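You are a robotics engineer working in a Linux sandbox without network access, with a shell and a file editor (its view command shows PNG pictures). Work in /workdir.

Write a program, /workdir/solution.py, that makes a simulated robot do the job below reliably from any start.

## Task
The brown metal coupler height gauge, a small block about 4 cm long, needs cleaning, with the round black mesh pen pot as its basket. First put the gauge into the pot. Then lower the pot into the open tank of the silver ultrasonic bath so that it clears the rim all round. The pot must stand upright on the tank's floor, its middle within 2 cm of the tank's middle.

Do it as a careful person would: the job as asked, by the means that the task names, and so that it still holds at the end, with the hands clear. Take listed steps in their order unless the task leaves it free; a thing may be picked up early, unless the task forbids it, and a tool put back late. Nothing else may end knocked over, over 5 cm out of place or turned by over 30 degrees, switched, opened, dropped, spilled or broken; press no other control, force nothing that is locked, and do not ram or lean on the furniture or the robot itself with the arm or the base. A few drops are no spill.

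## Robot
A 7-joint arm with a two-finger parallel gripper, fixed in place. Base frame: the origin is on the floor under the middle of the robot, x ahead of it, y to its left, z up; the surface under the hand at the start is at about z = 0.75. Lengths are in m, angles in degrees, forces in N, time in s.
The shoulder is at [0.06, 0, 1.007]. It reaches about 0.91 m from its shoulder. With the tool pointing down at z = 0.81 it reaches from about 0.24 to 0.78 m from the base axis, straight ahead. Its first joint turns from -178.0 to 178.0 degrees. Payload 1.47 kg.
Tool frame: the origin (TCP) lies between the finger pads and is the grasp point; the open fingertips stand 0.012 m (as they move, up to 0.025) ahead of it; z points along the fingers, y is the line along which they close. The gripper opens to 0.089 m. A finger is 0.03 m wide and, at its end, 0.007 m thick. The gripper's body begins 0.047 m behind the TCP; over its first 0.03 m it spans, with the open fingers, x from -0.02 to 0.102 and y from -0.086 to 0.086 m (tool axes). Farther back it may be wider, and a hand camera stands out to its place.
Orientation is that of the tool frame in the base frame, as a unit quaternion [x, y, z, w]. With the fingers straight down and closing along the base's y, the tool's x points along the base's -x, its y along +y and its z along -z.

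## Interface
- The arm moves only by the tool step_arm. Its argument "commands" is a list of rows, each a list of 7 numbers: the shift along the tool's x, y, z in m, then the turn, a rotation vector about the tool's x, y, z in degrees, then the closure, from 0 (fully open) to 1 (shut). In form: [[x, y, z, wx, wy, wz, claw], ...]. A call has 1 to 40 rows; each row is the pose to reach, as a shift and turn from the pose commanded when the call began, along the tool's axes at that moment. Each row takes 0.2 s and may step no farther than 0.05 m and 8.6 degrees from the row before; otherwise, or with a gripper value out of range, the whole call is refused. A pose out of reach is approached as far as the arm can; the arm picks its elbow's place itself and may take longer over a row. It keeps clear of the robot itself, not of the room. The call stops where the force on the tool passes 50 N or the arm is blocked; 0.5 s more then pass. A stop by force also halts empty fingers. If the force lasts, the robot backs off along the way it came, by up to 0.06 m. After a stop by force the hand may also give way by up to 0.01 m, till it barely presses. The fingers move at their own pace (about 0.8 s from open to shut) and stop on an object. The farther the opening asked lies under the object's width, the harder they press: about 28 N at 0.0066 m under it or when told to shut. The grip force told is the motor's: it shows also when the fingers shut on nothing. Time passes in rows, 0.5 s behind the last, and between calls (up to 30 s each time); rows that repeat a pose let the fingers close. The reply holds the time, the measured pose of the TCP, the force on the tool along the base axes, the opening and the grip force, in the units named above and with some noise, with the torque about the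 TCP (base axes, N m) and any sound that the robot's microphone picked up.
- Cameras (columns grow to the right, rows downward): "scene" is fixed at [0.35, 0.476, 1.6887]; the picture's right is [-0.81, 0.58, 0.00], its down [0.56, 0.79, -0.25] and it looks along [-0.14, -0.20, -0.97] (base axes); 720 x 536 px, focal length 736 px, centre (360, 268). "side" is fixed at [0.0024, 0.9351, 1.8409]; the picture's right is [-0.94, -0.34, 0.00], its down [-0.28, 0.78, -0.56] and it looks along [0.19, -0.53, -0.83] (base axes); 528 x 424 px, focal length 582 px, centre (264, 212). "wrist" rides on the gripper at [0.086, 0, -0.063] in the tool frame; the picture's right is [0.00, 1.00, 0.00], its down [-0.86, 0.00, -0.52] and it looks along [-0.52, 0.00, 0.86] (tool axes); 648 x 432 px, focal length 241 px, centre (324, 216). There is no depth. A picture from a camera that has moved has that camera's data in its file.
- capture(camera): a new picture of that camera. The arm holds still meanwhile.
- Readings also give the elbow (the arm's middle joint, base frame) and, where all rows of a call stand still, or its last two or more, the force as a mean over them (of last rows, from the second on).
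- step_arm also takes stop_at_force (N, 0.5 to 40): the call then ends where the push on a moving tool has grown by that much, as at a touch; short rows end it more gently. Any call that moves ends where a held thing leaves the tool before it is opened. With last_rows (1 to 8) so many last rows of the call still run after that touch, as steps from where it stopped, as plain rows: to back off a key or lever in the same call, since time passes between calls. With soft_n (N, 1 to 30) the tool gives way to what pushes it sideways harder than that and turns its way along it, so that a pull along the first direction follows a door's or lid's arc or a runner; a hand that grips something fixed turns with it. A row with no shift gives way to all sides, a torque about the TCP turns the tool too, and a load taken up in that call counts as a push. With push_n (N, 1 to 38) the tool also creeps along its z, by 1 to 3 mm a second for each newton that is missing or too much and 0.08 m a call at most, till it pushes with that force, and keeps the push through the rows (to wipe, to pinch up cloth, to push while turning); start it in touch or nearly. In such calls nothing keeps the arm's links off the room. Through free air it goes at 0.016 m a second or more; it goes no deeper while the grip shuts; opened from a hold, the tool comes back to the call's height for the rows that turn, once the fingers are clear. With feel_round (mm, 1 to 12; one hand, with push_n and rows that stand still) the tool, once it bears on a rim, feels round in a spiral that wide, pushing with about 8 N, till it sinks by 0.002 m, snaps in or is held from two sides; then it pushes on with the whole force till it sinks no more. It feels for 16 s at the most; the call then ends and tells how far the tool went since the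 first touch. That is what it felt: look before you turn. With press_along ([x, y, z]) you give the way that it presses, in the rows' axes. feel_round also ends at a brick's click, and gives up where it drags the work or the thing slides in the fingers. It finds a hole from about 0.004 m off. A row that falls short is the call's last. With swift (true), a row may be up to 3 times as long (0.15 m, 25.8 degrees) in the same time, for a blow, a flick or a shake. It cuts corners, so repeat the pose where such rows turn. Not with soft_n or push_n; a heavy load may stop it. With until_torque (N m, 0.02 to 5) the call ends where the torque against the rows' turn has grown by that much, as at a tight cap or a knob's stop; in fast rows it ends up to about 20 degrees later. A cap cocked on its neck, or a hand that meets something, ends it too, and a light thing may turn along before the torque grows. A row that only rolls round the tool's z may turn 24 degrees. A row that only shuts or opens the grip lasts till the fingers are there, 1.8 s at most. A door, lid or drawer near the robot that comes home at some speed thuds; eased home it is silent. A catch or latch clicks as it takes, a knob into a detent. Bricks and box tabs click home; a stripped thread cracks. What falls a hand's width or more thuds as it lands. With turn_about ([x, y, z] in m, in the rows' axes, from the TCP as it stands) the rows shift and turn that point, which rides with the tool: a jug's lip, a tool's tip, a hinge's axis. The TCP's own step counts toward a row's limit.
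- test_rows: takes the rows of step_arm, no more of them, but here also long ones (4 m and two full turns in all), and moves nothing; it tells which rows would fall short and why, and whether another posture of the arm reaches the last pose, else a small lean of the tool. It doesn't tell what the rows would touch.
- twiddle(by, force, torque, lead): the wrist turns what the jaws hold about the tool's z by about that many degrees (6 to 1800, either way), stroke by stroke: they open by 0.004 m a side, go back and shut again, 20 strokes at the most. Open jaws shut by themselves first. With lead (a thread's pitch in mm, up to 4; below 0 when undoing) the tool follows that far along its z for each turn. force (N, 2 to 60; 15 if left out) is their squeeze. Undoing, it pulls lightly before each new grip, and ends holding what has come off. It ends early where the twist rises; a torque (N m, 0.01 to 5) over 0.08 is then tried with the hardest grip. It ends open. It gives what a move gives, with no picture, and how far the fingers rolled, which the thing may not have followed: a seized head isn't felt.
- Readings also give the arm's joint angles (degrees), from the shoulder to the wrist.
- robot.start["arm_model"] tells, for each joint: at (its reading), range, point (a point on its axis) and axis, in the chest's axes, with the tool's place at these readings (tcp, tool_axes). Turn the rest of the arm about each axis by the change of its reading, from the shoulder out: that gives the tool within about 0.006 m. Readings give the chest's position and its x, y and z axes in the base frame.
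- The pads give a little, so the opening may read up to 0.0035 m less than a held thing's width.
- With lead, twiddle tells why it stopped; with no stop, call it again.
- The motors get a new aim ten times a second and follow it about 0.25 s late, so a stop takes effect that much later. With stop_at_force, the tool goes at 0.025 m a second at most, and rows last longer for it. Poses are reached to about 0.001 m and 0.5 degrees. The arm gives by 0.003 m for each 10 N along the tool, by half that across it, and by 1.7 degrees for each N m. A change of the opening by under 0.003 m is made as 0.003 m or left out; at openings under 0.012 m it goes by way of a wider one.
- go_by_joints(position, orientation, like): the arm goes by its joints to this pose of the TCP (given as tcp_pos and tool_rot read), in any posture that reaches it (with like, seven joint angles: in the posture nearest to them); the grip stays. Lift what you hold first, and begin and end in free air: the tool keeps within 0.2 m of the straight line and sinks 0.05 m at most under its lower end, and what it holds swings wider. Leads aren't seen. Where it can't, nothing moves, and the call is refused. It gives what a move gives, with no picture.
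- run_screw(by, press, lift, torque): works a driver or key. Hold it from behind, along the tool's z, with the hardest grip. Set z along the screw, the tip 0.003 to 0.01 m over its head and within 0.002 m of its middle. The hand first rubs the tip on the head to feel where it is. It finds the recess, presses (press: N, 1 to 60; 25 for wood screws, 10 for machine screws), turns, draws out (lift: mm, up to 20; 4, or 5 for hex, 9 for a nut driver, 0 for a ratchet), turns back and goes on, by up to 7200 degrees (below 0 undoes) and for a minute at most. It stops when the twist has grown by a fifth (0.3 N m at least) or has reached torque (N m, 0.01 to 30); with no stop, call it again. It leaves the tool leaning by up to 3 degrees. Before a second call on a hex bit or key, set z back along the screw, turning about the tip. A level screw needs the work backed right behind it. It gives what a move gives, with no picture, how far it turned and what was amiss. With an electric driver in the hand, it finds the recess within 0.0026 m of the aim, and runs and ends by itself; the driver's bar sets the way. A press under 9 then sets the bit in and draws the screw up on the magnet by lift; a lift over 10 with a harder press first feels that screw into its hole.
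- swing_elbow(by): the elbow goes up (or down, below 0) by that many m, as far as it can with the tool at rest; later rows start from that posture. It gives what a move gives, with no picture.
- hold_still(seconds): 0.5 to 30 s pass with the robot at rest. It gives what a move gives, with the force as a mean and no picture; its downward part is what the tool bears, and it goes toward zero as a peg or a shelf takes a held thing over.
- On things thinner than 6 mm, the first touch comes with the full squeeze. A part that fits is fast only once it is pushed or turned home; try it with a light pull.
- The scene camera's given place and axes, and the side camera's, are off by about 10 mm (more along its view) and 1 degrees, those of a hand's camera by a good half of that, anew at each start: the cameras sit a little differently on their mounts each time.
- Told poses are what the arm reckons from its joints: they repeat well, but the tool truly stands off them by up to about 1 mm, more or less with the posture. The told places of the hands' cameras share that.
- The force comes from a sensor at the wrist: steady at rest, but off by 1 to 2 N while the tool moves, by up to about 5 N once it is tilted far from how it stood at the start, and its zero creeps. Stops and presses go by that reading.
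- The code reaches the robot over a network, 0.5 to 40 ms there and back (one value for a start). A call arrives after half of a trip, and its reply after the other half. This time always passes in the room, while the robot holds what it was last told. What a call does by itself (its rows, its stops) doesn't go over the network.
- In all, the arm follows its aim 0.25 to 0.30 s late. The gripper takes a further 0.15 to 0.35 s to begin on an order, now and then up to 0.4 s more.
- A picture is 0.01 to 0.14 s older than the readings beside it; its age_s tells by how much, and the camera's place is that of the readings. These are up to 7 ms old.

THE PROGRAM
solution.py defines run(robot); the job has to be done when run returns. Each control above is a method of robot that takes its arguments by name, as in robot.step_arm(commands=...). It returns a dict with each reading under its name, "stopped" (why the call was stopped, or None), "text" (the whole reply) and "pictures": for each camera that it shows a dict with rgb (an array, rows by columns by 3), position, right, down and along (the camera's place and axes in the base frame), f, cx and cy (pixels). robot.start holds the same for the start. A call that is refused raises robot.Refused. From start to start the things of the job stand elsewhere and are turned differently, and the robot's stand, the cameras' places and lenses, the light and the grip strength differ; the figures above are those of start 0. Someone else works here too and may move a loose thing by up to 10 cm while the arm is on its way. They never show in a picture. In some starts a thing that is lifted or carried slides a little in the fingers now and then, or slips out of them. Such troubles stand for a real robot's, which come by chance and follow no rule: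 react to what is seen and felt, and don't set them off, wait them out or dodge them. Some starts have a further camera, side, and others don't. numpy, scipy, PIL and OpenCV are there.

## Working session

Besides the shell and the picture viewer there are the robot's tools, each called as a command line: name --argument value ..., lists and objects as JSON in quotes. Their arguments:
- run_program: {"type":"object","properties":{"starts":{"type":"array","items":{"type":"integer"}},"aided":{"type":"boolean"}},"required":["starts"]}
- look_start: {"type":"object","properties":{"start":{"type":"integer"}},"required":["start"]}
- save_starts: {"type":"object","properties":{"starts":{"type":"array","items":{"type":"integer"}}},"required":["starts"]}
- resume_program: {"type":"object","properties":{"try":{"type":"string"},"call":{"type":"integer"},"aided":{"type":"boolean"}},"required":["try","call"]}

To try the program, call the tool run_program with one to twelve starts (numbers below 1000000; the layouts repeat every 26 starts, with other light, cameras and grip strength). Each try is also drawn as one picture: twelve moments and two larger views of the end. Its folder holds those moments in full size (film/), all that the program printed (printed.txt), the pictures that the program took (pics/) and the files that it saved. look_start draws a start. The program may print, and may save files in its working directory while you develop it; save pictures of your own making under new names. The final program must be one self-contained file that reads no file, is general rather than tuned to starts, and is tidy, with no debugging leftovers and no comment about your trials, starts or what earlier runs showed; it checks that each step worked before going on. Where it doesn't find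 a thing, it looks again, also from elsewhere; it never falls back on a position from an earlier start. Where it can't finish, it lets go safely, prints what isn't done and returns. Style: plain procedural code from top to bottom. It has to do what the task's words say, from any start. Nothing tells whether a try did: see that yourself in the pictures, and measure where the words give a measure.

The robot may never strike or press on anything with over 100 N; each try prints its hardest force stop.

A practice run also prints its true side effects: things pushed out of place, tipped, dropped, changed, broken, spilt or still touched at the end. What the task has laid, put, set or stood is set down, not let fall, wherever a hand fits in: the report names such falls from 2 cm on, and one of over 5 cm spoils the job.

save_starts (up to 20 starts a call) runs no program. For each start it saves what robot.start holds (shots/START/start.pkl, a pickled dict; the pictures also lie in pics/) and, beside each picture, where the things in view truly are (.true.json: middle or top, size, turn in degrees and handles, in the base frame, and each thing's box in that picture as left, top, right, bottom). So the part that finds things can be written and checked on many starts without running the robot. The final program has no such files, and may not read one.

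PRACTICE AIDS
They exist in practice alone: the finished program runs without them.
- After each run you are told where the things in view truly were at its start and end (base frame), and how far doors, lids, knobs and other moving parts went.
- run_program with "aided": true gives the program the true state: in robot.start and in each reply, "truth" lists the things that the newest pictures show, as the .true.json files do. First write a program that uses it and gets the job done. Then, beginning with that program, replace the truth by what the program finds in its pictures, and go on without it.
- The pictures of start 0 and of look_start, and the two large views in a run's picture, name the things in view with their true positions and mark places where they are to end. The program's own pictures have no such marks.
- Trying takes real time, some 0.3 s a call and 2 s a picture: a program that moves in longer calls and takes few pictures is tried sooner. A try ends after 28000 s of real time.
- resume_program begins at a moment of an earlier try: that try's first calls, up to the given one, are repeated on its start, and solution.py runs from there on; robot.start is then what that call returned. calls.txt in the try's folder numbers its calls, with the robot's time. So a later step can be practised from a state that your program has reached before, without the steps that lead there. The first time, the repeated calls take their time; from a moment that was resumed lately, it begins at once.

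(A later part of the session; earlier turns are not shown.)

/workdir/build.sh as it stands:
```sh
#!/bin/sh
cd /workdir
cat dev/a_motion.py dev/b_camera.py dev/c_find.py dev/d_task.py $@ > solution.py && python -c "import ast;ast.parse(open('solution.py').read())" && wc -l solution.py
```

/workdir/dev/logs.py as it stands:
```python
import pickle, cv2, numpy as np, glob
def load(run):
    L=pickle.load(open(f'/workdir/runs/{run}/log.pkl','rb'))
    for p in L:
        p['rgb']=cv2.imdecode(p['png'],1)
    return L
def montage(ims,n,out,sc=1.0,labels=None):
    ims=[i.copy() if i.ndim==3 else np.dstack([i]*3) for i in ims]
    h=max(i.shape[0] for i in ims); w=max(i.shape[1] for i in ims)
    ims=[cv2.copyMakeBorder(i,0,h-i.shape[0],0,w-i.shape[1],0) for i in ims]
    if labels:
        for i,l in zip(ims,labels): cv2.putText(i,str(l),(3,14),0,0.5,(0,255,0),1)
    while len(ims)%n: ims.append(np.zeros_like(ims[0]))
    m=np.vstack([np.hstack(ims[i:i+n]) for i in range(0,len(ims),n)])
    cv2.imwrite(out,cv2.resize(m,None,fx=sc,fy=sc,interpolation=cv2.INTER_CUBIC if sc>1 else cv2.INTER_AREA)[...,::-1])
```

```bash
cd /workdir && cat dev/d_task.py dev/trace.py dev/lib.py
```

```text
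# ---------------------------------------------------------------- looking round

def survey(middle):
    """Pictures of the bench from six sides."""
    rise(SAFE_HEIGHT)
    set_fingers(NARROW_OPENING)
    views = []
    for x, y, z, turn, pitch in SURVEY:
        place = [middle[0] + x, middle[1] + y, z]
        move(make_pose(place, bearing(place) - turn, pitch), 0.04)
        views.append(look())
        straighten_arm()
    return views


def locate(with_gauge):
    """Survey the bench, from elsewhere if need be, until the bath, the pot and, if asked, the gauge are found."""
    for shift in SURVEY_SHIFTS:
        middle = BENCH + shift
        views = survey(middle)
        if not state["mount"].any():
            calibrate(views)
        state.update(bath=find_bath(views, middle, 0.3), pot=None, fallen=None, gauge=None)
        if state["bath"] is None:
            continue
        state["pot"] = find_pot(views, middle, 0.3)
        if state["pot"] is None:
            state["pot"] = find_pot(views, state["bath"], 0.075, TANK_FLOOR)
        if state["pot"] is None:
            state["fallen"] = find_fallen_pot(views, middle, 0.26)
        pot = state["fallen"] if state["pot"] is None else state["pot"]
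        if pot is None:
            continue
        places, colours = table_map(views, middle, 0.3)
        state.update({"bottle": find_bottle(views, middle), "gauge": find_gauge(views, places, colours),
                      "bare map": bare_map(places, colours, pot)})
        if state["gauge"] is not None or state["fallen"] is not None or not with_gauge:
            return True
    return False


def look_into_pot():
    """Find the pot anew from straight above; that view, or None if the pot is not there."""
    for _ in range(3):
        pot = state["pot"]
        pose, room = viewing_pose(pot + [0, 0, POT_HEIGHT + 0.18])
        if room < 0.005:
            break
        state["pot"], view = (pot, look()) if travel(pose) else (None, None)
        if view is not None:
            state["pot"] = find_pot([view], pot, 0.11, pot[2])
        if state["pot"] is None:
            state["failed poses"].append(pose)
            break
        if np.linalg.norm(state["pot"] - pot) < 0.012:
            return view
    state["pot"] = None
    return None


def pot_is_still_there():
    """Look from close by; the pot's place is refined, or forgotten if it has gone."""
    pot, seen = state["pot"], find_pot([look()], state["pot"], 0.012, state["pot"][2])
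    state["pot"] = (pot + seen) / 2 if seen is not None and np.linalg.norm(seen - pot) < 0.007 else None
    return state["pot"] is not None


def gauge_is_still_there():
    return fit_gauge([look()], state["gauge"], 0.0012)[1] > 0.3


# ---------------------------------------------------------------- handling

def lower_to(pose, slack):
    """Creep down to the pose. Where something is met more than the slack above it, go back up and tell so."""
    start = state["pose"]
    if feel_towards(pose) or state["pose"][2] < pose[2] + slack:
        return True
    state["failed poses"].append(pose)
    move(start, 0.01)
    return False


def close_on(pose, least):
    """Creep down to the pose and grip a thing at least this wide; else open again, go back up and tell so."""
    start, opening = state["pose"], state["opening"]
    if not lower_to(pose, 0.004):
        return False
    if grip(least):
        return True
    state["failed poses"].append(pose)
    set_fingers(opening)
    move(start, 0.01)
    return False


def set_down(pose, load, opening):
    """Carry the load to the pose and lower it until it stands; False if it is still held."""
    if travel(raised(pose, 0.03), load, lowest=pose[2] + 0.07):
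        if feel_towards(raised(pose, -0.012)) or state["pose"][2] > pose[2] + 0.022:
            rise(pose[2] + 0.03)
        else:
            set_fingers(opening)
            rise(pose[2] + 0.06)
            return True
    return grip_width() < 0.004


def let_go():
    """Lower whatever is held onto what is under it, and free the hand."""
    if grip_width() > 0.004:
        feel_towards(raised(state["pose"], TABLE + 0.02 - state["pose"][2]))
        set_fingers(state["opening"] + 0.011)


def put_down(load, opening, *poses):
    """Set the load down at the first of these poses that serves, or else where it is."""
    if not any(set_down(pose, load, opening) for pose in poses if pose is not None):
        let_go()


def take_gauge(pose, opening):
    """Grip the gauge at this pose; False if it has gone or is not between the fingers."""
    set_fingers(opening)
    return (travel(raised(pose, 0.11)) and gauge_is_still_there()
            and lower_to(raised(pose, 0.045), 0.002) and gauge_is_still_there() and close_on(pose, 0.005))


def release_in_pot():
    """Lower the held gauge into the pot as far as the hand fits and let go; False if it is still held."""
    opening = state["opening"] + 0.007
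    pose, room = release_pose(state["pot"], opening)
    if room > 0.003 and travel(raised(pose, 0.07), GAUGE_IN_HAND) and pot_is_still_there():
        pose[:2] = state["pot"][:2]
        if lower_to(pose, 0.01):
            set_fingers(opening)
            rise(pose[2] + 0.08)
            return True
    return grip_width() < 0.004


def put_gauge_in_pot():
    """One step towards having the gauge in the pot. From a tight corner it is first brought into the open."""
    gauge, opening = state["gauge"], NARROW_OPENING
    pose, room = narrow_grip(gauge)
    if room < 0.008:
        opening = WIDE_OPENING
        pose, room = fetching_grip(gauge)
    if room < 0.005:
        move_pot_aside(gauge)
    elif take_gauge(pose, opening):
        if state["opening"] > 0.026:
            spot = free_spot([pose - np.pad(gauge[:2], (0, 4))], 0.03, state["pot"])
            put_down(GAUGE_IN_HAND, opening, spot, pose)
        elif not release_in_pot():
            put_down(GAUGE_IN_HAND, opening, pose)


def take_pot():
    """Grip the pot; the grip's pose and the pot's outline in the tool frame, or None."""
    pose, room = pot_grip(state["pot"])
    if room < 0.003:
        return None
    set_fingers(FULL_OPENING)
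    if not (travel(raised(pose, 0.06)) and pot_is_still_there()):
        return None
    pose[:2] = state["pot"][:2]
    if not close_on(pose, 0.07):
        return None
    outline = rotation(pose).inv().apply(pot_outline(state["pot"]) - pose[:3])
    state["pot"] = None
    return pose, outline


def move_pot_aside(gauge):
    """Stand the pot on bare table away from the gauge."""
    held = take_pot()
    if held is not None:
        pose, outline = held
        put_down(outline, FULL_OPENING, free_spot([pose * [0, 0, 1, 1, 1, 1]], 0.045, gauge), pose)


def stand_pot_up():
    """One step towards having the fallen pot upright. From a tight corner it is first laid in the open."""
    fallen, state["fallen"] = state["fallen"], None
    pose, room = fallen_grip(fallen)
    if room < 0.003:
        return
    set_fingers(FULL_OPENING)
    if not travel(backed(pose, 0.09), lowest=TABLE + 0.17):
        state["failed poses"].append(pose)
    elif close_on(pose, 0.07):
        points = laid_out(on_its_side(pot_outline(np.zeros(3))), fallen)[0]
        offset, back = pose[:3] - points.mean(0), spin(-fallen[2])
        if (back * rotation(pose)).apply([0, 0, 1])[0] < -0.5:
            height, turns = POT_HEIGHT / 2, [spin(yaw, pitch=-90) * back for yaw in range(0, 360, 20)]
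        else:
            height, turns = POT_RADIUS, [spin(state["bath"][2] - 90, roll) * back for roll in range(-30, 31, 15)]
        grips = [pose_of(turn.apply(offset) + [0, 0, TABLE + height], turn * rotation(pose)) for turn in turns]
        spot = free_spot(grips, 0.05, fallen if state["gauge"] is None else state["gauge"])
        put_down(rotation(pose).inv().apply(points - pose[:3]), FULL_OPENING, spot, pose)


def lower_pot_into_tank():
    """One try at standing the pot in the middle of the tank, with the fingers along the tank's length."""
    foot = state["pot"][2]
    held = take_pot()
    if held is None:
        return
    pose, outline = held

    def in_tank():
        x, y, yaw = state["bath"]
        return make_pose([x, y, pose[2] - foot + TANK_FLOOR], yaw, (pose[4:] @ turn2(pose[3]))[0])

    ready = foot == TANK_FLOOR
    for _ in range(0 if ready else 3):
        if not travel(raised(in_tank(), BATH_TOP - TANK_FLOOR + 0.035), outline):
            break
        view = look()
        blank_out(view["free"], view, placed(outline, state["pose"])[0])
        bath = find_bath([view], state["bath"], 0.12)
        if bath is None:
            break
        ready, state["bath"] = np.linalg.norm(bath[:2] - state["bath"][:2]) < 0.01, bath
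        if ready:
            break
    if ready and set_down(in_tank(), outline, FULL_OPENING):
        state["pot"] = np.array([*state["bath"][:2], TANK_FLOOR])
    elif grip_width() > 0.004:
        put_down(outline, FULL_OPENING, pose)


def do_job():
    """Look into the pot and take the step that is due, until all is done; what is amiss, or None."""
    for _ in range(ROUNDS):
        if state["pot"] is None and state["fallen"] is None and not locate(with_gauge=False):
            return "the bath or the pot was not found"
        if state["fallen"] is not None:
            stand_pot_up()
            continue
        view = look_into_pot()
        if view is None:
            continue
        state["loaded"] = pot_holds_gauge(view, state["pot"])
        if not state["loaded"]:
            if state["gauge"] is None and not locate(with_gauge=True):
                return "the gauge was not found"
            if state["pot"] is not None:
                put_gauge_in_pot()
            state["gauge"] = None
        elif state["pot"][2] == TANK_FLOOR and np.linalg.norm(in_bath_frame(state["pot"][:2])) < 0.012:
            return None
        else:
            lower_pot_into_tank()
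    return "too many tries failed"


def run(robot):
    state.update({"robot": robot, "claw": 0.0, "mount": np.zeros(6), "bath": None, "bottle": None, "pot": None,
                  "fallen": None, "gauge": None, "loaded": False, "failed poses": []})
    note(robot.start)
    try:
        amiss = do_job()
    except robot.Refused as refusal:
        amiss = f"a move was refused ({refusal})"
    if amiss is None:
        print("Done: the gauge is in the pot, and the pot stands in the middle of the tank.")
        return
    let_go()
    rise(SAFE_HEIGHT)
    left = "the pot does not stand in the tank's middle" if state["loaded"] else "the gauge is not in the pot in the tank"
    print(f"Not done: {left}; {amiss}.")


# ---- development tracing (not part of the final program)
import pickle, time
LOG=[]; TR={}; TXT=open('trace.txt','w')
def say(*a): print(*a,file=TXT,flush=True)
def fmt(x):
    if isinstance(x,np.ndarray): return str(np.round(x,3).tolist()) if x.size<8 else '[..]'
    if isinstance(x,(float,np.floating)): return '%.3f'%x
    if isinstance(x,tuple): return '('+','.join(fmt(y) for y in x)+')'
    if isinstance(x,(dict,list)): return '{..}'
    return str(x)
STACK=[]
def wrap(name):
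    f=globals()[name]
    def g(*a,**k):
        STACK.append(name); r=f(*a,**k); STACK.pop()
        say('  '*len(STACK)+name,fmt(r),'| t%.0f'%state.get('t',0),fmt(state['pose']),state['opening'],'F',state.get('F'),'j',[round(state['joints'][k]) for k in (0,2,4,6)],(state['stopped'] or '')[:40])
        return r
    globals()[name]=g
for n in 'locate look_into_pot pot_is_still_there lower_to set_down take_gauge release_in_pot put_gauge_in_pot take_pot put_down let_go stand_pot_up find_fallen_pot fallen_grip close_on move_pot_aside lower_pot_into_tank find_bath find_pot find_gauge find_bottle gauge_is_still_there pot_holds_gauge narrow_grip fetching_grip pot_grip release_pose free_spot travel grip'.split(): wrap(n)
_note=note
def note(r):
    _note(r); state['t']=r['time_s']; state['F']=r['grasp_force']
    for k in r:
        if 'reach' in k: say('   SHORT',r[k])
    if r['stopped']: say('   STOP',r['stopped'][:100],fmt(state['pose']),r['ft_force'])
    if r['stopped'] and 'left' in r['stopped']: print('slip at',fmt(state['pose']),STACK[:1])
    if 'thud' in r['text']: say('   THUD')
def look():
    r=state['robot'].capture(camera='wrist')
    for t in r.get('truth') or []: TR[t['name']]=t
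    p=dict(r['pictures']['wrist']); v=make_view(p); rgb=p.pop('rgb')
    p.update(tag='survey' if STACK[-1]=='locate' else STACK[-1],png=cv2.imencode('.png',rgb)[1],pose=state['pose'].copy(),opening=state['opening'],truth={k:dict(x) for k,x in TR.items()},belief={k:state[k] for k in ('bath','pot','gauge','bottle','fallen')})
    LOG.append(p); pickle.dump(LOG,open('log.pkl','wb'))
    if TR and p['tag']!='survey':
        g=TR.get('brown height gauge',{}); q=TR.get('pen pot',{}); say('      truth g',g.get('centre'),g.get('yaw'),g.get('tilt'),'p',q.get('centre'),q.get('tilt'))
    return v
import sys, time, pickle, glob, os
sys.path.insert(0,'/workdir/dev')
from logs import *
for _f in sorted(glob.glob('/workdir/dev/[a-d]_*.py')):
    exec(compile(open(_f).read(),_f,'exec'))
def toview(p):
    state.update(pose=p['pose'],opening=p['opening'])
    v=make_view(p); v['tag']=p['tag']; v['truth']=p['truth']; v['pose']=p['pose']; v['opening']=p['opening']
    return v
def tr(v):
    T=v['truth']; b=T['bath']; t=T['pen pot']; g=T['brown height gauge']
    return np.array([*b['top'][:2],b['yaw']+90]),np.array([*t['centre'][:2],t['foot_top_z'][0]]),np.array([*g['centre'][:2],g['yaw']])
np.set_printoptions(precision=4,suppress=True,linewidth=170)
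RUNS=sorted([os.path.basename(os.path.dirname(f)) for f in glob.glob('/workdir/runs/*/log.pkl')],key=lambda r:(int(r.split('start')[1]),r))
def views(run):
    L=load(run); state['mount']=np.zeros(6)
    V=[toview(p) for p in L]
    f=f'/workdir/runs/{run}/mount.npy'
    if os.path.exists(f): state['mount']=np.load(f)
    else: calibrate(V[:6]); np.save(f,state['mount'])
    return V
def ortho(v,c,half,step,z,img,yaw=0):
    a=np.arange(-half,half+1e-9,step); X,Y=np.meshgrid(a,a,indexing='ij')
    P=np.dstack([np.stack([X,Y],-1)@turn2(yaw).T+c[:2],np.full(X.shape,z)])
    return sample(img,project(v,P))
def show(o): return np.clip(255*(np.maximum(o,0)/220)**0.6,0,255).astype(np.uint8)
```

```bash
cd /workdir && ./build.sh dev/trace.py && ls runs | tail -20 && cat runs/013_start33/calls.txt | cut -c1-150 | sed -n 34,44p && cat runs/013_start34/calls.txt | cut -c1-150 | sed -n 30,60p
```

```text
1013 solution.py
012_start15
012_start5
012_start6
012_start8
013_start20
013_start25
013_start26
013_start27
013_start28
013_start29
013_start30
013_start31
013_start32
013_start33
013_start34
013_start35
014_start32
015_start33
016_start33
017_start33
34 78.6 s step_arm
35 78.6 s capture
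36 82.6 s step_arm
37 84.5 s step_arm
38 86.8 s step_arm
39 88.3 s step_arm
40 89.6 s step_arm
41 91.2 s step_arm
42 92.5 s step_arm
43 92.5 s capture
44 94.9 s step_arm
30 60.7 s step_arm
31 64.0 s step_arm
32 64.0 s capture
33 66.4 s step_arm
34 66.4 s capture
35 68.8 s step_arm
36 68.8 s capture
37 72.6 s step_arm
38 72.6 s capture
39 75.2 s step_arm
40 75.2 s capture
41 78.4 s step_arm
42 78.4 s capture
43 87.6 s step_arm
44 93.2 s step_arm
45 96.2 s step_arm
46 96.2 s capture
47 100.5 s step_arm
48 100.5 s capture
49 103.8 s step_arm
50 105.3 s step_arm
51 110.5 s step_arm
52 110.5 s capture
53 114.9 s step_arm
54 116.3 s step_arm
55 118.0 s step_arm
56 123.0 s step_arm
57 123.0 s capture
58 125.1 s step_arm
59 129.9 s step_arm
60 129.9 s capture
```

```bash
cd /workdir && cut -c1-170 runs/013_start34/trace.txt | head -60
```

```text
  find_bath [0.448, 0.466, 0.0] | t19 [0.27, 0.44, 1.1, -169.445, -0.125, 0.104] 0.0344 
  find_pot [0.288, 0.406, 0.75] | t19 [0.27, 0.44, 1.1, -169.445, -0.125, 0.104] 0.0344 
  find_bottle [0.466, 0.658] | t19 [0.27, 0.44, 1.1, -169.445, -0.125, 0.104] 0.0344 
  find_gauge [0.302, 0.669, 117.0] | t19 [0.27, 0.44, 1.1, -169.445, -0.125, 0.104] 0.0344 
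locate True | t19 [0.27, 0.44, 1.1, -169.445, -0.125, 0.104] 0.0344 
  travel True | t32 [0.224, 0.388, 0.944, -165.162, 14.887, 4.024] 0.0344 
      truth g [0.3, 0.672, 0.756] 115.0 0 p [0.288, 0.405, 0.799] 0
  find_pot [0.289, 0.404, 0.75] | t32 [0.224, 0.388, 0.944, -165.162, 14.887, 4.024] 0.0344 
look_into_pot {..} | t32 [0.224, 0.388, 0.944, -165.162, 14.887, 4.024] 0.0344 
pot_holds_gauge False | t32 [0.224, 0.388, 0.944, -165.162, 14.887, 4.024] 0.0344 
  narrow_grip ([0.302, 0.669, 0.779, -63.0, 0.0, 0.0],0.028) | t32 [0.224, 0.388, 0.944, -165.162, 14.887, 4.024] 0.0344 
    travel True | t40 [0.301, 0.669, 0.889, -62.674, 0.583, 2.06] 0.0344 
      truth g [0.3, 0.672, 0.756] 115.0 0 p [0.288, 0.405, 0.799] 0
    gauge_is_still_there True | t40 [0.301, 0.669, 0.889, -62.674, 0.583, 2.06] 0.0344 
    lower_to True | t44 [0.302, 0.669, 0.825, -63.343, 0.0, 0.0] 0.0344 
      truth g [0.3, 0.672, 0.756] 115.0 0 p [0.288, 0.405, 0.799] 0
    gauge_is_still_there True | t44 [0.302, 0.669, 0.825, -63.343, 0.0, 0.0] 0.0344 
    lower_to True | t48 [0.302, 0.669, 0.78, -62.832, 0.0, 0.0] 0.0344 
    grip_width 0.011 | t49 [0.302, 0.669, 0.78, -62.832, 0.0, 0.0] 0.0109 
  take_gauge True | t49 [0.302, 0.669, 0.78, -62.832, 0.0, 0.0] 0.0109 
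    release_pose ([0.289, 0.404, 0.824, 0.0, 0.0, 0.0],0.014) | t49 [0.302, 0.669, 0.78, -62.832, 0.0, 0.0] 0.0109 
   STOP stopped in row 15: the held thing left the tool; the commanded pose is now the measured one [0.295, 0.552, 0.894, -34.804, 0.0, 0.0] [-0.2, 0.5, -0.1]
   THUD
    travel False | t53 [0.295, 0.552, 0.894, -34.804, 0.0, 0.0] 0.0 stopped in row 15: the held thing left the tool; the command
    grip_width 0.000 | t54 [0.295, 0.552, 0.894, -34.804, -0.034, -0.109] 0.0 
  release_in_pot True | t54 [0.295, 0.552, 0.894, -34.804, -0.034, -0.109] 0.0 
put_gauge_in_pot None | t54 [0.295, 0.552, 0.894, -34.804, -0.034, -0.109] 0.0 
  travel True | t57 [0.322, 0.347, 0.944, -59.805, -7.48, 13.055] 0.0 
      truth g [0.317, 0.604, 0.756] 144.0 0 p [0.288, 0.405, 0.799] 0
  find_pot [0.29, 0.404, 0.75] | t57 [0.322, 0.347, 0.944, -59.805, -7.48, 13.055] 0.0 
look_into_pot {..} | t57 [0.322, 0.347, 0.944, -59.805, -7.48, 13.055] 0.0 
pot_holds_gauge False | t57 [0.322, 0.347, 0.944, -59.805, -7.48, 13.055] 0.0 
  find_bath [0.448, 0.465, 0.0] | t78 [0.27, 0.439, 1.1, -169.217, 0.136, -0.217] 0.0339 
  find_pot [0.288, 0.406, 0.75] | t78 [0.27, 0.439, 1.1, -169.217, 0.136, -0.217] 0.0339 
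  find_bottle [0.464, 0.656] | t78 [0.27, 0.439, 1.1, -169.217, 0.136, -0.217] 0.0339 
  find_gauge [0.32, 0.604, 144.0] | t78 [0.27, 0.439, 1.1, -169.217, 0.136, -0.217] 0.0339 
locate True | t78 [0.27, 0.439, 1.1, -169.217, 0.136, -0.217] 0.0339 
  narrow_grip ([0.317, 0.605, 0.783, -36.0, 14.562, -10.58],0.010) | t78 [0.27, 0.439, 1.1, -169.217, 0.136, -0.217] 0.0339 
    travel True | t96 [0.316, 0.606, 0.892, -35.989, 14.605, -10.553] 0.0339 
      truth g [0.317, 0.604, 0.756] 144.0 0 p [0.288, 0.405, 0.799] 0
    gauge_is_still_there True | t96 [0.316, 0.606, 0.892, -35.989, 14.605, -10.553] 0.0339 
    lower_to True | t100 [0.317, 0.605, 0.829, -35.989, 14.605, -10.553] 0.0339 
      truth g [0.317, 0.604, 0.756] 144.0 0 p [0.288, 0.405, 0.799] 0
    gauge_is_still_there True | t100 [0.317, 0.605, 0.829, -35.989, 14.605, -10.553] 0.0339 
    lower_to True | t104 [0.317, 0.605, 0.782, -35.989, 14.605, -10.553] 0.0339 
    grip_width 0.010 | t105 [0.317, 0.605, 0.782, -35.989, 14.605, -10.553] 0.0104 
  take_gauge True | t105 [0.317, 0.605, 0.782, -35.989, 14.605, -10.553] 0.0104 
    release_pose ([0.288, 0.406, 0.824, 0.0, 0.0, 0.0],0.015) | t105 [0.317, 0.605, 0.782, -35.989, 14.605, -10.553] 0.0104 
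    travel True | t110 [0.288, 0.406, 0.895, -0.344, -0.344, 0.001] 0.0104 
      truth g [0.281, 0.406, 0.87] 180.0 17 p [0.288, 0.405, 0.799] 0
      find_pot [0.288, 0.405, 0.75] | t110 [0.288, 0.406, 0.895, -0.344, -0.344, 0.001] 0.0104 
    pot_is_still_there True | t110 [0.288, 0.406, 0.895, -0.344, -0.344, 0.001] 0.0104 
    lower_to True | t115 [0.288, 0.405, 0.823, 0.229, 0.344, 0.115] 0.0104 
  release_in_pot True | t118 [0.288, 0.405, 0.904, 0.229, 0.344, 0.115] 0.0171 
put_gauge_in_pot None | t118 [0.288, 0.405, 0.904, 0.229, 0.344, 0.115] 0.0171 
  travel True | t123 [0.305, 0.341, 0.945, -74.919, -4.267, 14.273] 0.0171 
      truth g [0.274, 0.407, 0.76] -160.0 0 p [0.288, 0.405, 0.799] 0
  find_pot [0.289, 0.405, 0.75] | t123 [0.305, 0.341, 0.945, -74.919, -4.267, 14.273] 0.0171 
look_into_pot {..} | t123 [0.305, 0.341, 0.945, -74.919, -4.267, 14.273] 0.0171 
pot_holds_gauge True | t123 [0.305, 0.341, 0.945, -74.919, -4.267, 14.273] 0.0171 
```

```bash
cd /workdir && grep -n "STOP" runs/013_start3[34]/trace.txt | cut -c1-200; sed -n 60,90p runs/013_start34/trace.txt | cut -c1-150; sed -n 60,90p runs/013_start34/calls.txt
```

```text
runs/013_start33/trace.txt:42:   STOP stopped in row 10: the held thing left the tool; the commanded pose is now the measured one [0.289, 0.346, 1.013, 0.802, 0.344, 0.002] [-0.1, 0.2, 0.7]
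runs/013_start34/trace.txt:22:   STOP stopped in row 15: the held thing left the tool; the commanded pose is now the measured one [0.295, 0.552, 0.894, -34.804, 0.0, 0.0] [-0.2, 0.5, -0.1]
runs/013_start34/trace.txt:69:   STOP stopped in row 8: the held thing left the tool; the commanded pose is now the measured one [0.288, 0.405, 0.963, 0.344, -0.228, -0.23] [0.4, 0.0, 0.4]
pot_holds_gauge True | t123 [0.305, 0.341, 0.945, -74.919, -4.267, 14.273] 0.0171 
    pot_grip ([0.289, 0.405, 0.835, 0.0, 0.0, 0.0],0.014) | t123 [0.305, 0.341, 0.945, -74.919, -4.267, 14.273] 0.0171 
    travel True | t130 [0.289, 0.405, 0.895, -0.229, 0.115, 0.229] 0.0885 
      truth g [0.274, 0.407, 0.76] -160.0 0 p [0.288, 0.405, 0.799] 0
      find_pot [0.288, 0.405, 0.75] | t130 [0.289, 0.405, 0.895, -0.229, 0.115, 0.229] 0.0885 
    pot_is_still_there True | t130 [0.289, 0.405, 0.895, -0.229, 0.115, 0.229] 0.0885 
    lower_to True | t134 [0.289, 0.405, 0.835, 0.344, -0.114, -0.23] 0.0885 
    grip_width 0.079 | t136 [0.289, 0.405, 0.835, 0.344, -0.114, -0.23] 0.0792 
  take_pot ([0.288, 0.405, 0.835, 0.0, 0.0, 0.0],[..]) | t136 [0.289, 0.405, 0.835, 0.344, -0.114, -0.23] 0.0792 
   STOP stopped in row 8: the held thing left the tool; the commanded pose is now the measured one [0.288, 0.405, 0.963, 0.344, -0.228, -0.23] [0.4, 0
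  travel False | t138 [0.288, 0.405, 0.963, 0.344, -0.228, -0.23] 0.0501 stopped in row 8: the held thing left the tool; the commande
  grip_width 0.000 | t139 [0.288, 0.405, 0.963, 0.344, -0.114, -0.23] 0.0 
lower_pot_into_tank None | t139 [0.288, 0.405, 0.963, 0.344, -0.114, -0.23] 0.0 
  find_bath [0.448, 0.466, 0.0] | t158 [0.27, 0.44, 1.1, -169.673, -0.021, 0.228] 0.0339 
  find_pot None | t158 [0.27, 0.44, 1.1, -169.673, -0.021, 0.228] 0.0339 
  find_pot None | t158 [0.27, 0.44, 1.1, -169.673, -0.021, 0.228] 0.0339 
  find_bath [0.448, 0.466, 0.0] | t186 [0.27, 0.51, 1.1, -166.56, 0.254, -0.201] 0.0339 
  find_pot None | t186 [0.27, 0.51, 1.1, -166.56, 0.254, -0.201] 0.0339 
  find_pot None | t186 [0.27, 0.51, 1.1, -166.56, 0.254, -0.201] 0.0339 
  find_bath [0.447, 0.465, 0.25] | t214 [0.27, 0.321, 1.1, -177.365, 0.122, -0.341] 0.0339 
  find_pot None | t214 [0.27, 0.321, 1.1, -177.365, 0.122, -0.341] 0.0339 
  find_pot None | t214 [0.27, 0.321, 1.1, -177.365, 0.122, -0.341] 0.0339 
  find_bath [0.447, 0.466, 0.5] | t242 [0.13, 0.47, 1.1, -152.344, -0.056, -0.25] 0.0339 
  find_pot None | t242 [0.13, 0.47, 1.1, -152.344, -0.056, -0.25] 0.0339 
  find_pot None | t242 [0.13, 0.47, 1.1, -152.344, -0.056, -0.25] 0.0339 
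locate False | t242 [0.13, 0.47, 1.1, -152.344, -0.056, -0.25] 0.0339 
60 129.9 s capture
61 133.9 s step_arm
62 136.0 s step_arm
63 138.1 s step_arm
64 139.0 s step_arm
65 140.9 s step_arm
66 142.5 s step_arm
67 143.7 s step_arm
68 143.7 s capture
69 146.0 s step_arm
70 146.0 s capture
71 148.4 s step_arm
72 148.4 s capture
73 152.2 s step_arm
74 152.2 s capture
75 154.8 s step_arm
76 154.8 s capture
77 158.0 s step_arm
78 158.0 s capture
79 163.4 s step_arm
80 164.3 s step_arm
81 169.9 s step_arm
82 171.6 s step_arm
83 171.6 s capture
84 174.0 s step_arm
85 174.0 s capture
86 176.4 s step_arm
87 176.4 s capture
88 180.2 s step_arm
89 180.2 s capture
90 182.6 s step_arm
```

resume_program --try "013_start33" --call 39 --aided true

```text
start 33: the program ran to its end; ended at 214 s after 62 calls; force stops 0; side effects: pen pot was dropped, not set down; pen pot was let fall 16 cm into its place; picture: runs/018_start33/film.png
truly, at the start (base frame, m): brown height gauge middle [0.258, 0.547, 0.756], turned -61.0 degrees; pen pot middle [0.291, 0.345, 0.799], turned 153.0 degrees; bath top [0.447, 0.415, 0.81], turned -90.0 degrees; wheelset middle [0.084, 0.415, 0.768], turned -59.0 degrees; flat wagon middle [0.16, 0.37, 0.772], turned -90.0 degrees; wheelset middle [0.094, 0.474, 0.768], turned -102.0 degrees; wheelset middle [0.086, 0.492, 0.768], turned -86.0 degrees; goods van middle [0.16, 0.52, 0.787], turned -90.0 degrees; track rubber middle [-0.13, 0.41, 0.76], turned -75.0 degrees; open wagon middle [0.01, 0.63, 0.785], turned -90.0 degrees
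truly, at the end (base frame, m): brown height gauge middle [0.444, 0.417, 0.82], turned -174.0 degrees; pen pot middle [0.445, 0.418, 0.859], turned 159.0 degrees; bath top [0.447, 0.415, 0.81], turned -90.0 degrees; goods van middle [0.16, 0.52, 0.787], turned -90.0 degrees; wheelset middle [0.094, 0.474, 0.768], turned -102.0 degrees; wheelset middle [0.086, 0.492, 0.768], turned -86.0 degrees; wheelset middle [0.084, 0.415, 0.768], turned -59.0 degrees; flat wagon middle [0.16, 0.37, 0.772], turned -90.0 degrees; direction slider middle [0.101, 0.71, 0.815], slid to 0.018 (shut 0.0, open 0.018); open wagon middle [0.01, 0.63, 0.785], turned -90.0 degrees; throttle power key middle [0.141, 0.72, 0.81], slid to -0.0 (shut 0.0, open 0.002); ultrasonic bath timer knob middle [0.351, 0.381, 0.782], turned to 0.0 degrees (shut 0.0, open 270.0); ultrasonic bath middle [0.447, 0.415, 0.84], turned -90.0 degrees; ultrasonic bath power button middle [0.357, 0.321, 0.776], slid to -0.0 (shut 0.0, open 0.002); speed knob middle [0.121, 0.788, 0.818], turned to 0.0 degrees (shut 0.0, open 270.0); track rubber middle [-0.13, 0.41, 0.76], turned -75.0 degrees
truly, parts that move: ultrasonic bath timer knob turns from 0 (shut) to 270 (open) degrees: 0 at the start, 0 to 0 on the way, 0 at the end; ultrasonic bath power button slides from 0 (shut) to 2 (open) mm: -0 at the start, -0 to -0 on the way, -0 at the end; throttle power key slides from 0 (shut) to 2 (open) mm: -0 at the start, -0 to -0 on the way, -0 at the end; direction slider slides from 0 (shut) to 18 (open) mm: 18 at the start, 18 to 18 on the way, 18 at the end; label printer power button slides from 0 (shut) to 2 (open) mm: -0 at the start, -0 to -0 on the way, -0 at the end; speed knob turns from 0 (shut) to 270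 (open) degrees: 0 at the start, 0 to 0 on the way, 0 at the end; led strip switch slides from 0 (shut) to 2 (open) mm: -0 at the start, -0 to -0 on the way, -0 at the end
Not done: the gauge is not in the pot in the tank; the bath or the pot was not found.
```

resume_program --try "013_start34" --call 64 --aided true

```text
start 34: the program ran to its end; ended at 829 s after 312 calls; force stops 0; side effects: pen pot tipped; picture: runs/019_start34/film.png
truly, at the start (base frame, m): brown height gauge middle [0.3, 0.672, 0.756], turned 115.0 degrees; pen pot middle [0.288, 0.405, 0.799], turned -142.0 degrees; bath top [0.447, 0.465, 0.81], turned -90.0 degrees; ultrasonic bath power button middle [0.357, 0.37, 0.776], slid to -0.0 (shut 0.0, open 0.002); ultrasonic bath middle [0.447, 0.465, 0.84], turned -90.0 degrees
truly, at the end (base frame, m): brown height gauge middle [0.294, 0.307, 0.757], turned 114.0 degrees; pen pot middle [0.258, 0.503, 0.799], turned -85.0 degrees; bath top [0.447, 0.465, 0.81], turned -90.0 degrees; flat wagon middle [0.16, 0.42, 0.772], turned -90.0 degrees; goods van middle [0.16, 0.57, 0.787], turned -90.0 degrees; ultrasonic bath timer knob middle [0.351, 0.431, 0.782], turned to 0.0 degrees (shut 0.0, open 270.0); wheelset middle [0.084, 0.465, 0.768], turned -59.0 degrees; wheelset middle [0.094, 0.524, 0.768], turned -102.0 degrees; wheelset middle [0.086, 0.542, 0.768], turned -86.0 degrees; ultrasonic bath middle [0.447, 0.465, 0.84], turned -90.0 degrees; ultrasonic bath power button middle [0.357, 0.37, 0.776], slid to -0.0 (shut 0.0, open 0.002); wash bottle middle [0.479, 0.655, 0.855], turned 180.0 degrees; direction slider middle [0.101, 0.76, 0.815], slid to 0.018 (shut 0.0, open 0.018); throttle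 power key middle [0.141, 0.77, 0.81], slid to -0.0 (shut 0.0, open 0.002); open wagon middle [0.01, 0.68, 0.785], turned -90.0 degrees
truly, parts that move: ultrasonic bath power button slides from 0 (shut) to 2 (open) mm: -0 at the start, -0 to -0 on the way, -0 at the end; ultrasonic bath timer knob turns from 0 (shut) to 270 (open) degrees: 0 at the start, 0 to 0 on the way, 0 at the end; label printer power button slides from 0 (shut) to 2 (open) mm: -0 at the start, -0 to -0 on the way, -0 at the end; throttle power key slides from 0 (shut) to 2 (open) mm: -0 at the start, -0 to -0 on the way, -0 at the end; direction slider slides from 0 (shut) to 18 (open) mm: 18 at the start, 18 to 18 on the way, 18 at the end; speed knob turns from 0 (shut) to 270 (open) degrees: 0 at the start, 0 to 0 on the way, 0 at the end
Not done: the gauge is not in the pot in the tank; too many tries failed.
```

```bash
cd /workdir && cut -c1-190 runs/018_start33/trace.txt | head -70
```

```text
   THUD
  find_bath [0.446, 0.415, 0.25] | t110 [0.27, 0.441, 1.099, -169.445, 0.239, -0.093] 0.0336 F 0.2 j [77, -12, 0, 54] 
  find_pot None | t110 [0.27, 0.441, 1.099, -169.445, 0.239, -0.093] 0.0336 F 0.2 j [77, -12, 0, 54] 
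  find_pot None | t110 [0.27, 0.441, 1.099, -169.445, 0.239, -0.093] 0.0336 F 0.2 j [77, -12, 0, 54] 
  find_fallen_pot None | t110 [0.27, 0.441, 1.099, -169.445, 0.239, -0.093] 0.0336 F 0.2 j [77, -12, 0, 54] 
  find_bath [0.446, 0.415, 0.0] | t141 [0.27, 0.51, 1.099, -166.333, 0.1, 0.127] 0.0336 F 0.0 j [91, -30, 9, 48] 
  find_pot None | t141 [0.27, 0.51, 1.099, -166.333, 0.1, 0.127] 0.0336 F 0.0 j [91, -30, 9, 48] 
  find_pot None | t141 [0.27, 0.51, 1.099, -166.333, 0.1, 0.127] 0.0336 F 0.0 j [91, -30, 9, 48] 
  find_fallen_pot None | t141 [0.27, 0.51, 1.099, -166.333, 0.1, 0.127] 0.0336 F 0.0 j [91, -30, 9, 48] 
  find_bath [0.446, 0.415, 0.25] | t173 [0.27, 0.32, 1.1, -177.365, -0.232, 0.109] 0.0336 F 0.0 j [48, 7, 2, 52] 
  find_pot None | t173 [0.27, 0.32, 1.1, -177.365, -0.232, 0.109] 0.0336 F 0.0 j [48, 7, 2, 52] 
  find_pot None | t173 [0.27, 0.32, 1.1, -177.365, -0.232, 0.109] 0.0336 F 0.0 j [48, 7, 2, 52] 
  find_fallen_pot None | t173 [0.27, 0.32, 1.1, -177.365, -0.232, 0.109] 0.0336 F 0.0 j [48, 7, 2, 52] 
  find_bath [0.445, 0.415, 0.0] | t205 [0.13, 0.47, 1.1, -152.344, -0.277, 0.168] 0.0336 F 0.1 j [80, 2, 0, 54] 
  find_pot None | t205 [0.13, 0.47, 1.1, -152.344, -0.277, 0.168] 0.0336 F 0.1 j [80, 2, 0, 54] 
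  find_pot None | t205 [0.13, 0.47, 1.1, -152.344, -0.277, 0.168] 0.0336 F 0.1 j [80, 2, 0, 54] 
  find_fallen_pot None | t205 [0.13, 0.47, 1.1, -152.344, -0.277, 0.168] 0.0336 F 0.1 j [80, 2, 0, 54] 
locate False | t205 [0.13, 0.47, 1.1, -152.344, -0.277, 0.168] 0.0336 F 0.1 j [80, 2, 0, 54] 
let_go None | t214 [0.13, 0.47, 1.1, -152.344, -0.277, 0.168] 0.0 F 22.7 j [80, 2, 0, 54] 
```

```bash
cd /workdir && cut -c1-190 runs/019_start34/trace.txt | head -90
```

```text
  find_bath [0.448, 0.465, -0.5] | t160 [0.27, 0.44, 1.1, -169.331, 0.0, 0.0] 0.0336 F 0.0 j [53, 12, 0, 54] 
  find_pot None | t160 [0.27, 0.44, 1.1, -169.331, 0.0, 0.0] 0.0336 F 0.0 j [53, 12, 0, 54] 
  find_pot None | t160 [0.27, 0.44, 1.1, -169.331, 0.0, 0.0] 0.0336 F 0.0 j [53, 12, 0, 54] 
  find_fallen_pot [0.302, 0.508, 80.0] | t160 [0.27, 0.44, 1.1, -169.331, 0.0, 0.0] 0.0336 F 0.0 j [53, 12, 0, 54] 
  find_bottle [0.464, 0.656] | t160 [0.27, 0.44, 1.1, -169.331, 0.0, 0.0] 0.0336 F 0.0 j [53, 12, 0, 54] 
  find_gauge None | t160 [0.27, 0.44, 1.1, -169.331, 0.0, 0.0] 0.0336 F 0.0 j [53, 12, 0, 54] 
locate True | t160 [0.27, 0.44, 1.1, -169.331, 0.0, 0.0] 0.0336 F 0.0 j [53, 12, 0, 54] 
  fallen_grip ([0.3, 0.508, 0.793, -97.392, 30.234, 5.271],0.007) | t160 [0.27, 0.44, 1.1, -169.331, 0.0, 0.0] 0.0336 F 0.0 j [53, 12, 0, 54] 
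  travel True | t180 [0.254, 0.5, 0.871, -97.483, 30.254, 5.253] 0.0888 F 0.1 j [64, 14, -49, 31] 
    lower_to True | t185 [0.3, 0.508, 0.793, -97.483, 30.254, 5.253] 0.0888 F 0.0 j [62, 9, -60, 37] 
    grip True | t189 [0.3, 0.508, 0.793, -97.315, 30.249, 5.297] 0.0773 F 10.5 j [62, 9, -60, 37] 
  close_on True | t189 [0.3, 0.508, 0.793, -97.315, 30.249, 5.297] 0.0773 F 10.5 j [62, 9, -60, 37] 
  free_spot [0.258, 0.353, 0.794, -270.573, 0.738, -10.007] | t189 [0.3, 0.508, 0.793, -97.315, 30.249, 5.297] 0.0773 F 10.5 j [62, 9, -60, 37] 
      travel True | t203 [0.259, 0.353, 0.823, -270.814, 0.822, -9.991] 0.0773 F 10.3 j [48, 15, -10, 161] 
   STOP stopped in row 6: the force on the tool changed by as much as was asked; the commanded pose now lies [0.258, 0.352, 0.81, -270.814, 0.822, -9.991] [0.0, 0.1, -1.3]
    set_down True | t207 [0.258, 0.353, 0.854, -270.814, 0.822, -9.991] 0.0888 F 0.1 j [48, 16, -8, 159] 
  put_down None | t207 [0.258, 0.353, 0.854, -270.814, 0.822, -9.991] 0.0888 F 0.1 j [48, 16, -8, 159] 
stand_pot_up None | t207 [0.258, 0.353, 0.854, -270.814, 0.822, -9.991] 0.0888 F 0.1 j [48, 16, -8, 159] 
  find_bath [0.448, 0.466, 0.0] | t237 [0.27, 0.44, 1.1, -169.559, -0.093, -0.239] 0.0339 F 0.1 j [65, -1, 0, 54] 
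  find_pot None | t237 [0.27, 0.44, 1.1, -169.559, -0.093, -0.239] 0.0339 F 0.1 j [65, -1, 0, 54] 
  find_pot None | t237 [0.27, 0.44, 1.1, -169.559, -0.093, -0.239] 0.0339 F 0.1 j [65, -1, 0, 54] 
  find_fallen_pot None | t237 [0.27, 0.44, 1.1, -169.559, -0.093, -0.239] 0.0339 F 0.1 j [65, -1, 0, 54] 
  find_bath [0.446, 0.466, 0.0] | t267 [0.27, 0.51, 1.1, -166.446, -0.228, -0.027] 0.0339 F 0.2 j [83, -19, 6, 50] 
  find_pot None | t267 [0.27, 0.51, 1.1, -166.446, -0.228, -0.027] 0.0339 F 0.2 j [83, -19, 6, 50] 
  find_pot None | t267 [0.27, 0.51, 1.1, -166.446, -0.228, -0.027] 0.0339 F 0.2 j [83, -19, 6, 50] 
  find_fallen_pot [0.259, 0.345, 88.0] | t267 [0.27, 0.51, 1.1, -166.446, -0.228, -0.027] 0.0339 F 0.2 j [83, -19, 6, 50] 
  find_bottle [0.464, 0.656] | t267 [0.27, 0.51, 1.1, -166.446, -0.228, -0.027] 0.0339 F 0.2 j [83, -19, 6, 50] 
  find_gauge None | t267 [0.27, 0.51, 1.1, -166.446, -0.228, -0.027] 0.0339 F 0.2 j [83, -19, 6, 50] 
locate True | t267 [0.27, 0.51, 1.1, -166.446, -0.228, -0.027] 0.0339 F 0.2 j [83, -19, 6, 50] 
  fallen_grip ([0.26, 0.381, 0.793, -93.325, 2.622, -34.142],0.013) | t267 [0.27, 0.51, 1.1, -166.446, -0.228, -0.027] 0.0339 F 0.2 j [83, -19, 6, 50] 
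  travel True | t286 [0.257, 0.432, 0.867, -93.307, 2.635, -34.14] 0.0888 F 0.1 j [80, -10, -8, -15] 
    lower_to True | t291 [0.26, 0.382, 0.793, -93.138, 2.85, -34.141] 0.0888 F 0.1 j [78, -10, -10, -13] 
    grip True | t295 [0.26, 0.382, 0.794, -93.138, 2.85, -34.141] 0.0795 F 8.7 j [78, -10, -10, -13] 
  close_on True | t295 [0.26, 0.382, 0.794, -93.138, 2.85, -34.141] 0.0795 F 8.7 j [78, -10, -10, -13] 
  free_spot [0.257, 0.491, 0.835, -104.333, 13.864, 54.257] | t295 [0.26, 0.382, 0.794, -93.138, 2.85, -34.141] 0.0795 F 8.7 j [78, -10, -10, -13] 
      travel True | t303 [0.257, 0.491, 0.866, -104.261, 13.588, 54.247] 0.0792 F 8.5 j [98, -30, 155, -156] 
   STOP stopped in row 9: the force on the tool changed by as much as was asked; the commanded pose now lies [0.257, 0.491, 0.839, -104.182, 13.833, 54.476] [-0.5, 1.3, -1.2]
    set_down True | t308 [0.258, 0.491, 0.895, -104.182, 13.833, 54.476] 0.0888 F 0.0 j [98, -29, 153, -156] 
  put_down None | t308 [0.258, 0.491, 0.895, -104.182, 13.833, 54.476] 0.0888 F 0.0 j [98, -29, 153, -156] 
stand_pot_up None | t308 [0.258, 0.491, 0.895, -104.182, 13.833, 54.476] 0.0888 F 0.0 j [98, -29, 153, -156] 
   SHORT row 10 (row 10: joint 1, 7 at its end (1 is at the shoulder); short by 0.003 m and 7.0 degrees)
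  find_bath [0.446, 0.465, 0.0] | t338 [0.27, 0.44, 1.1, -169.445, -0.021, 0.228] 0.0339 F 0.0 j [53, 12, 0, 54] 
  find_pot [0.256, 0.504, 0.75] | t338 [0.27, 0.44, 1.1, -169.445, -0.021, 0.228] 0.0339 F 0.0 j [53, 12, 0, 54] 
  find_bottle [0.464, 0.656] | t338 [0.27, 0.44, 1.1, -169.445, -0.021, 0.228] 0.0339 F 0.0 j [53, 12, 0, 54] 
  find_gauge None | t338 [0.27, 0.44, 1.1, -169.445, -0.021, 0.228] 0.0339 F 0.0 j [53, 12, 0, 54] 
locate True | t338 [0.27, 0.44, 1.1, -169.445, -0.021, 0.228] 0.0339 F 0.0 j [53, 12, 0, 54] 
  travel True | t347 [0.192, 0.485, 0.944, -164.933, 14.68, 3.796] 0.0339 F 0.0 j [60, 21, -19, 76] 
      truth g [0.294, 0.307, 0.757] 114.0 11 p [0.258, 0.503, 0.799] 180
  find_pot None | t347 [0.192, 0.485, 0.944, -164.933, 14.68, 3.796] 0.0339 F 0.0 j [60, 21, -19, 76] 
look_into_pot None | t347 [0.192, 0.485, 0.944, -164.933, 14.68, 3.796] 0.0339 F 0.0 j [60, 21, -19, 76] 
  find_bath [0.448, 0.465, 0.0] | t372 [0.27, 0.44, 1.1, -169.331, 0.093, 0.239] 0.0339 F 0.0 j [66, -2, 0, 54] 
  find_pot [0.256, 0.503, 0.75] | t372 [0.27, 0.44, 1.1, -169.331, 0.093, 0.239] 0.0339 F 0.0 j [66, -2, 0, 54] 
  find_bottle [0.466, 0.656] | t372 [0.27, 0.44, 1.1, -169.331, 0.093, 0.239] 0.0339 F 0.0 j [66, -2, 0, 54] 
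  find_gauge [0.296, 0.304, 113.5] | t372 [0.27, 0.44, 1.1, -169.331, 0.093, 0.239] 0.0339 F 0.0 j [66, -2, 0, 54] 
locate True | t372 [0.27, 0.44, 1.1, -169.331, 0.093, 0.239] 0.0339 F 0.0 j [66, -2, 0, 54] 
  travel True | t383 [0.192, 0.52, 0.944, -195.067, 14.537, -4.009] 0.0339 F 0.0 j [84, -2, -16, 104] 
      truth g [0.294, 0.307, 0.757] 114.0 11 p [0.258, 0.503, 0.799] 180
  find_pot None | t383 [0.192, 0.52, 0.944, -195.067, 14.537, -4.009] 0.0339 F 0.0 j [84, -2, -16, 104] 
look_into_pot None | t383 [0.192, 0.52, 0.944, -195.067, 14.537, -4.009] 0.0339 F 0.0 j [84, -2, -16, 104] 
  find_bath [0.446, 0.466, 0.0] | t409 [0.27, 0.44, 1.1, -169.559, -0.093, -0.239] 0.0339 F 0.0 j [76, -12, 0, 54] 
  find_pot [0.256, 0.504, 0.75] | t409 [0.27, 0.44, 1.1, -169.559, -0.093, -0.239] 0.0339 F 0.0 j [76, -12, 0, 54] 
  find_bottle [0.464, 0.656] | t409 [0.27, 0.44, 1.1, -169.559, -0.093, -0.239] 0.0339 F 0.0 j [76, -12, 0, 54] 
  find_gauge [0.296, 0.304, 113.5] | t409 [0.27, 0.44, 1.1, -169.559, -0.093, -0.239] 0.0339 F 0.0 j [76, -12, 0, 54] 
locate True | t409 [0.27, 0.44, 1.1, -169.559, -0.093, -0.239] 0.0339 F 0.0 j [76, -12, 0, 54] 
  travel True | t420 [0.21, 0.457, 0.945, -134.938, 10.772, 10.315] 0.0339 F 0.0 j [78, -3, -12, 37] 
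      truth g [0.294, 0.307, 0.757] 114.0 11 p [0.258, 0.503, 0.799] 180
  find_pot None | t420 [0.21, 0.457, 0.945, -134.938, 10.772, 10.315] 0.0339 F 0.0 j [78, -3, -12, 37] 
look_into_pot None | t420 [0.21, 0.457, 0.945, -134.938, 10.772, 10.315] 0.0339 F 0.0 j [78, -3, -12, 37] 
  find_bath [0.446, 0.466, 0.0] | t446 [0.27, 0.44, 1.1, -169.559, -0.228, -0.021] 0.0339 F 0.1 j [54, 11, 0, 54] 
  find_pot [0.258, 0.505, 0.75] | t446 [0.27, 0.44, 1.1, -169.559, -0.228, -0.021] 0.0339 F 0.1 j [54, 11, 0, 54] 
  find_bottle [0.464, 0.656] | t446 [0.27, 0.44, 1.1, -169.559, -0.228, -0.021] 0.0339 F 0.1 j [54, 11, 0, 54] 
  find_gauge [0.296, 0.304, 112.0] | t446 [0.27, 0.44, 1.1, -169.559, -0.228, -0.021] 0.0339 F 0.1 j [54, 11, 0, 54] 
locate True | t446 [0.27, 0.44, 1.1, -169.559, -0.228, -0.021] 0.0339 F 0.1 j [54, 11, 0, 54] 
  travel True | t457 [0.211, 0.552, 0.944, -224.848, 10.878, -10.707] 0.0339 F 0.1 j [72, 11, -18, 131] 
      truth g [0.294, 0.307, 0.757] 114.0 11 p [0.258, 0.503, 0.799] 180
  find_pot None | t457 [0.211, 0.552, 0.944, -224.848, 10.878, -10.707] 0.0339 F 0.1 j [72, 11, -18, 131] 
look_into_pot None | t457 [0.211, 0.552, 0.944, -224.848, 10.878, -10.707] 0.0339 F 0.1 j [72, 11, -18, 131] 
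  find_bath [0.446, 0.466, 0.0] | t484 [0.27, 0.441, 1.099, -169.331, 0.207, 0.249] 0.0339 F 0.1 j [55, 10, 0, 54] 
  find_pot [0.256, 0.505, 0.75] | t484 [0.27, 0.441, 1.099, -169.331, 0.207, 0.249] 0.0339 F 0.1 j [55, 10, 0, 54] 
  find_bottle [0.464, 0.656] | t484 [0.27, 0.441, 1.099, -169.331, 0.207, 0.249] 0.0339 F 0.1 j [55, 10, 0, 54] 
  find_gauge [0.296, 0.304, 113.5] | t484 [0.27, 0.441, 1.099, -169.331, 0.207, 0.249] 0.0339 F 0.1 j [55, 10, 0, 54] 
locate True | t484 [0.27, 0.441, 1.099, -169.331, 0.207, 0.249] 0.0339 F 0.1 j [55, 10, 0, 54] 
  travel True | t496 [0.239, 0.439, 0.945, -105.335, 4.069, 14.382] 0.0339 F 0.1 j [60, 7, 4, -11] 
      truth g [0.294, 0.307, 0.757] 114.0 11 p [0.258, 0.503, 0.799] 180
  find_pot None | t496 [0.239, 0.439, 0.945, -105.335, 4.069, 14.382] 0.0339 F 0.1 j [60, 7, 4, -11] 
look_into_pot None | t496 [0.239, 0.439, 0.945, -105.335, 4.069, 14.382] 0.0339 F 0.1 j [60, 7, 4, -11] 
  find_bath [0.448, 0.465, 0.0] | t519 [0.27, 0.44, 1.101, -169.445, -0.342, -0.032] 0.0339 F 0.1 j [73, -9, 1, 54] 
  find_pot [0.258, 0.505, 0.75] | t519 [0.27, 0.44, 1.101, -169.445, -0.342, -0.032] 0.0339 F 0.1 j [73, -9, 1, 54] 
  find_bottle [0.464, 0.656] | t519 [0.27, 0.44, 1.101, -169.445, -0.342, -0.032] 0.0339 F 0.1 j [73, -9, 1, 54] 
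  find_gauge [0.296, 0.304, 113.5] | t519 [0.27, 0.44, 1.101, -169.445, -0.342, -0.032] 0.0339 F 0.1 j [73, -9, 1, 54] 
```

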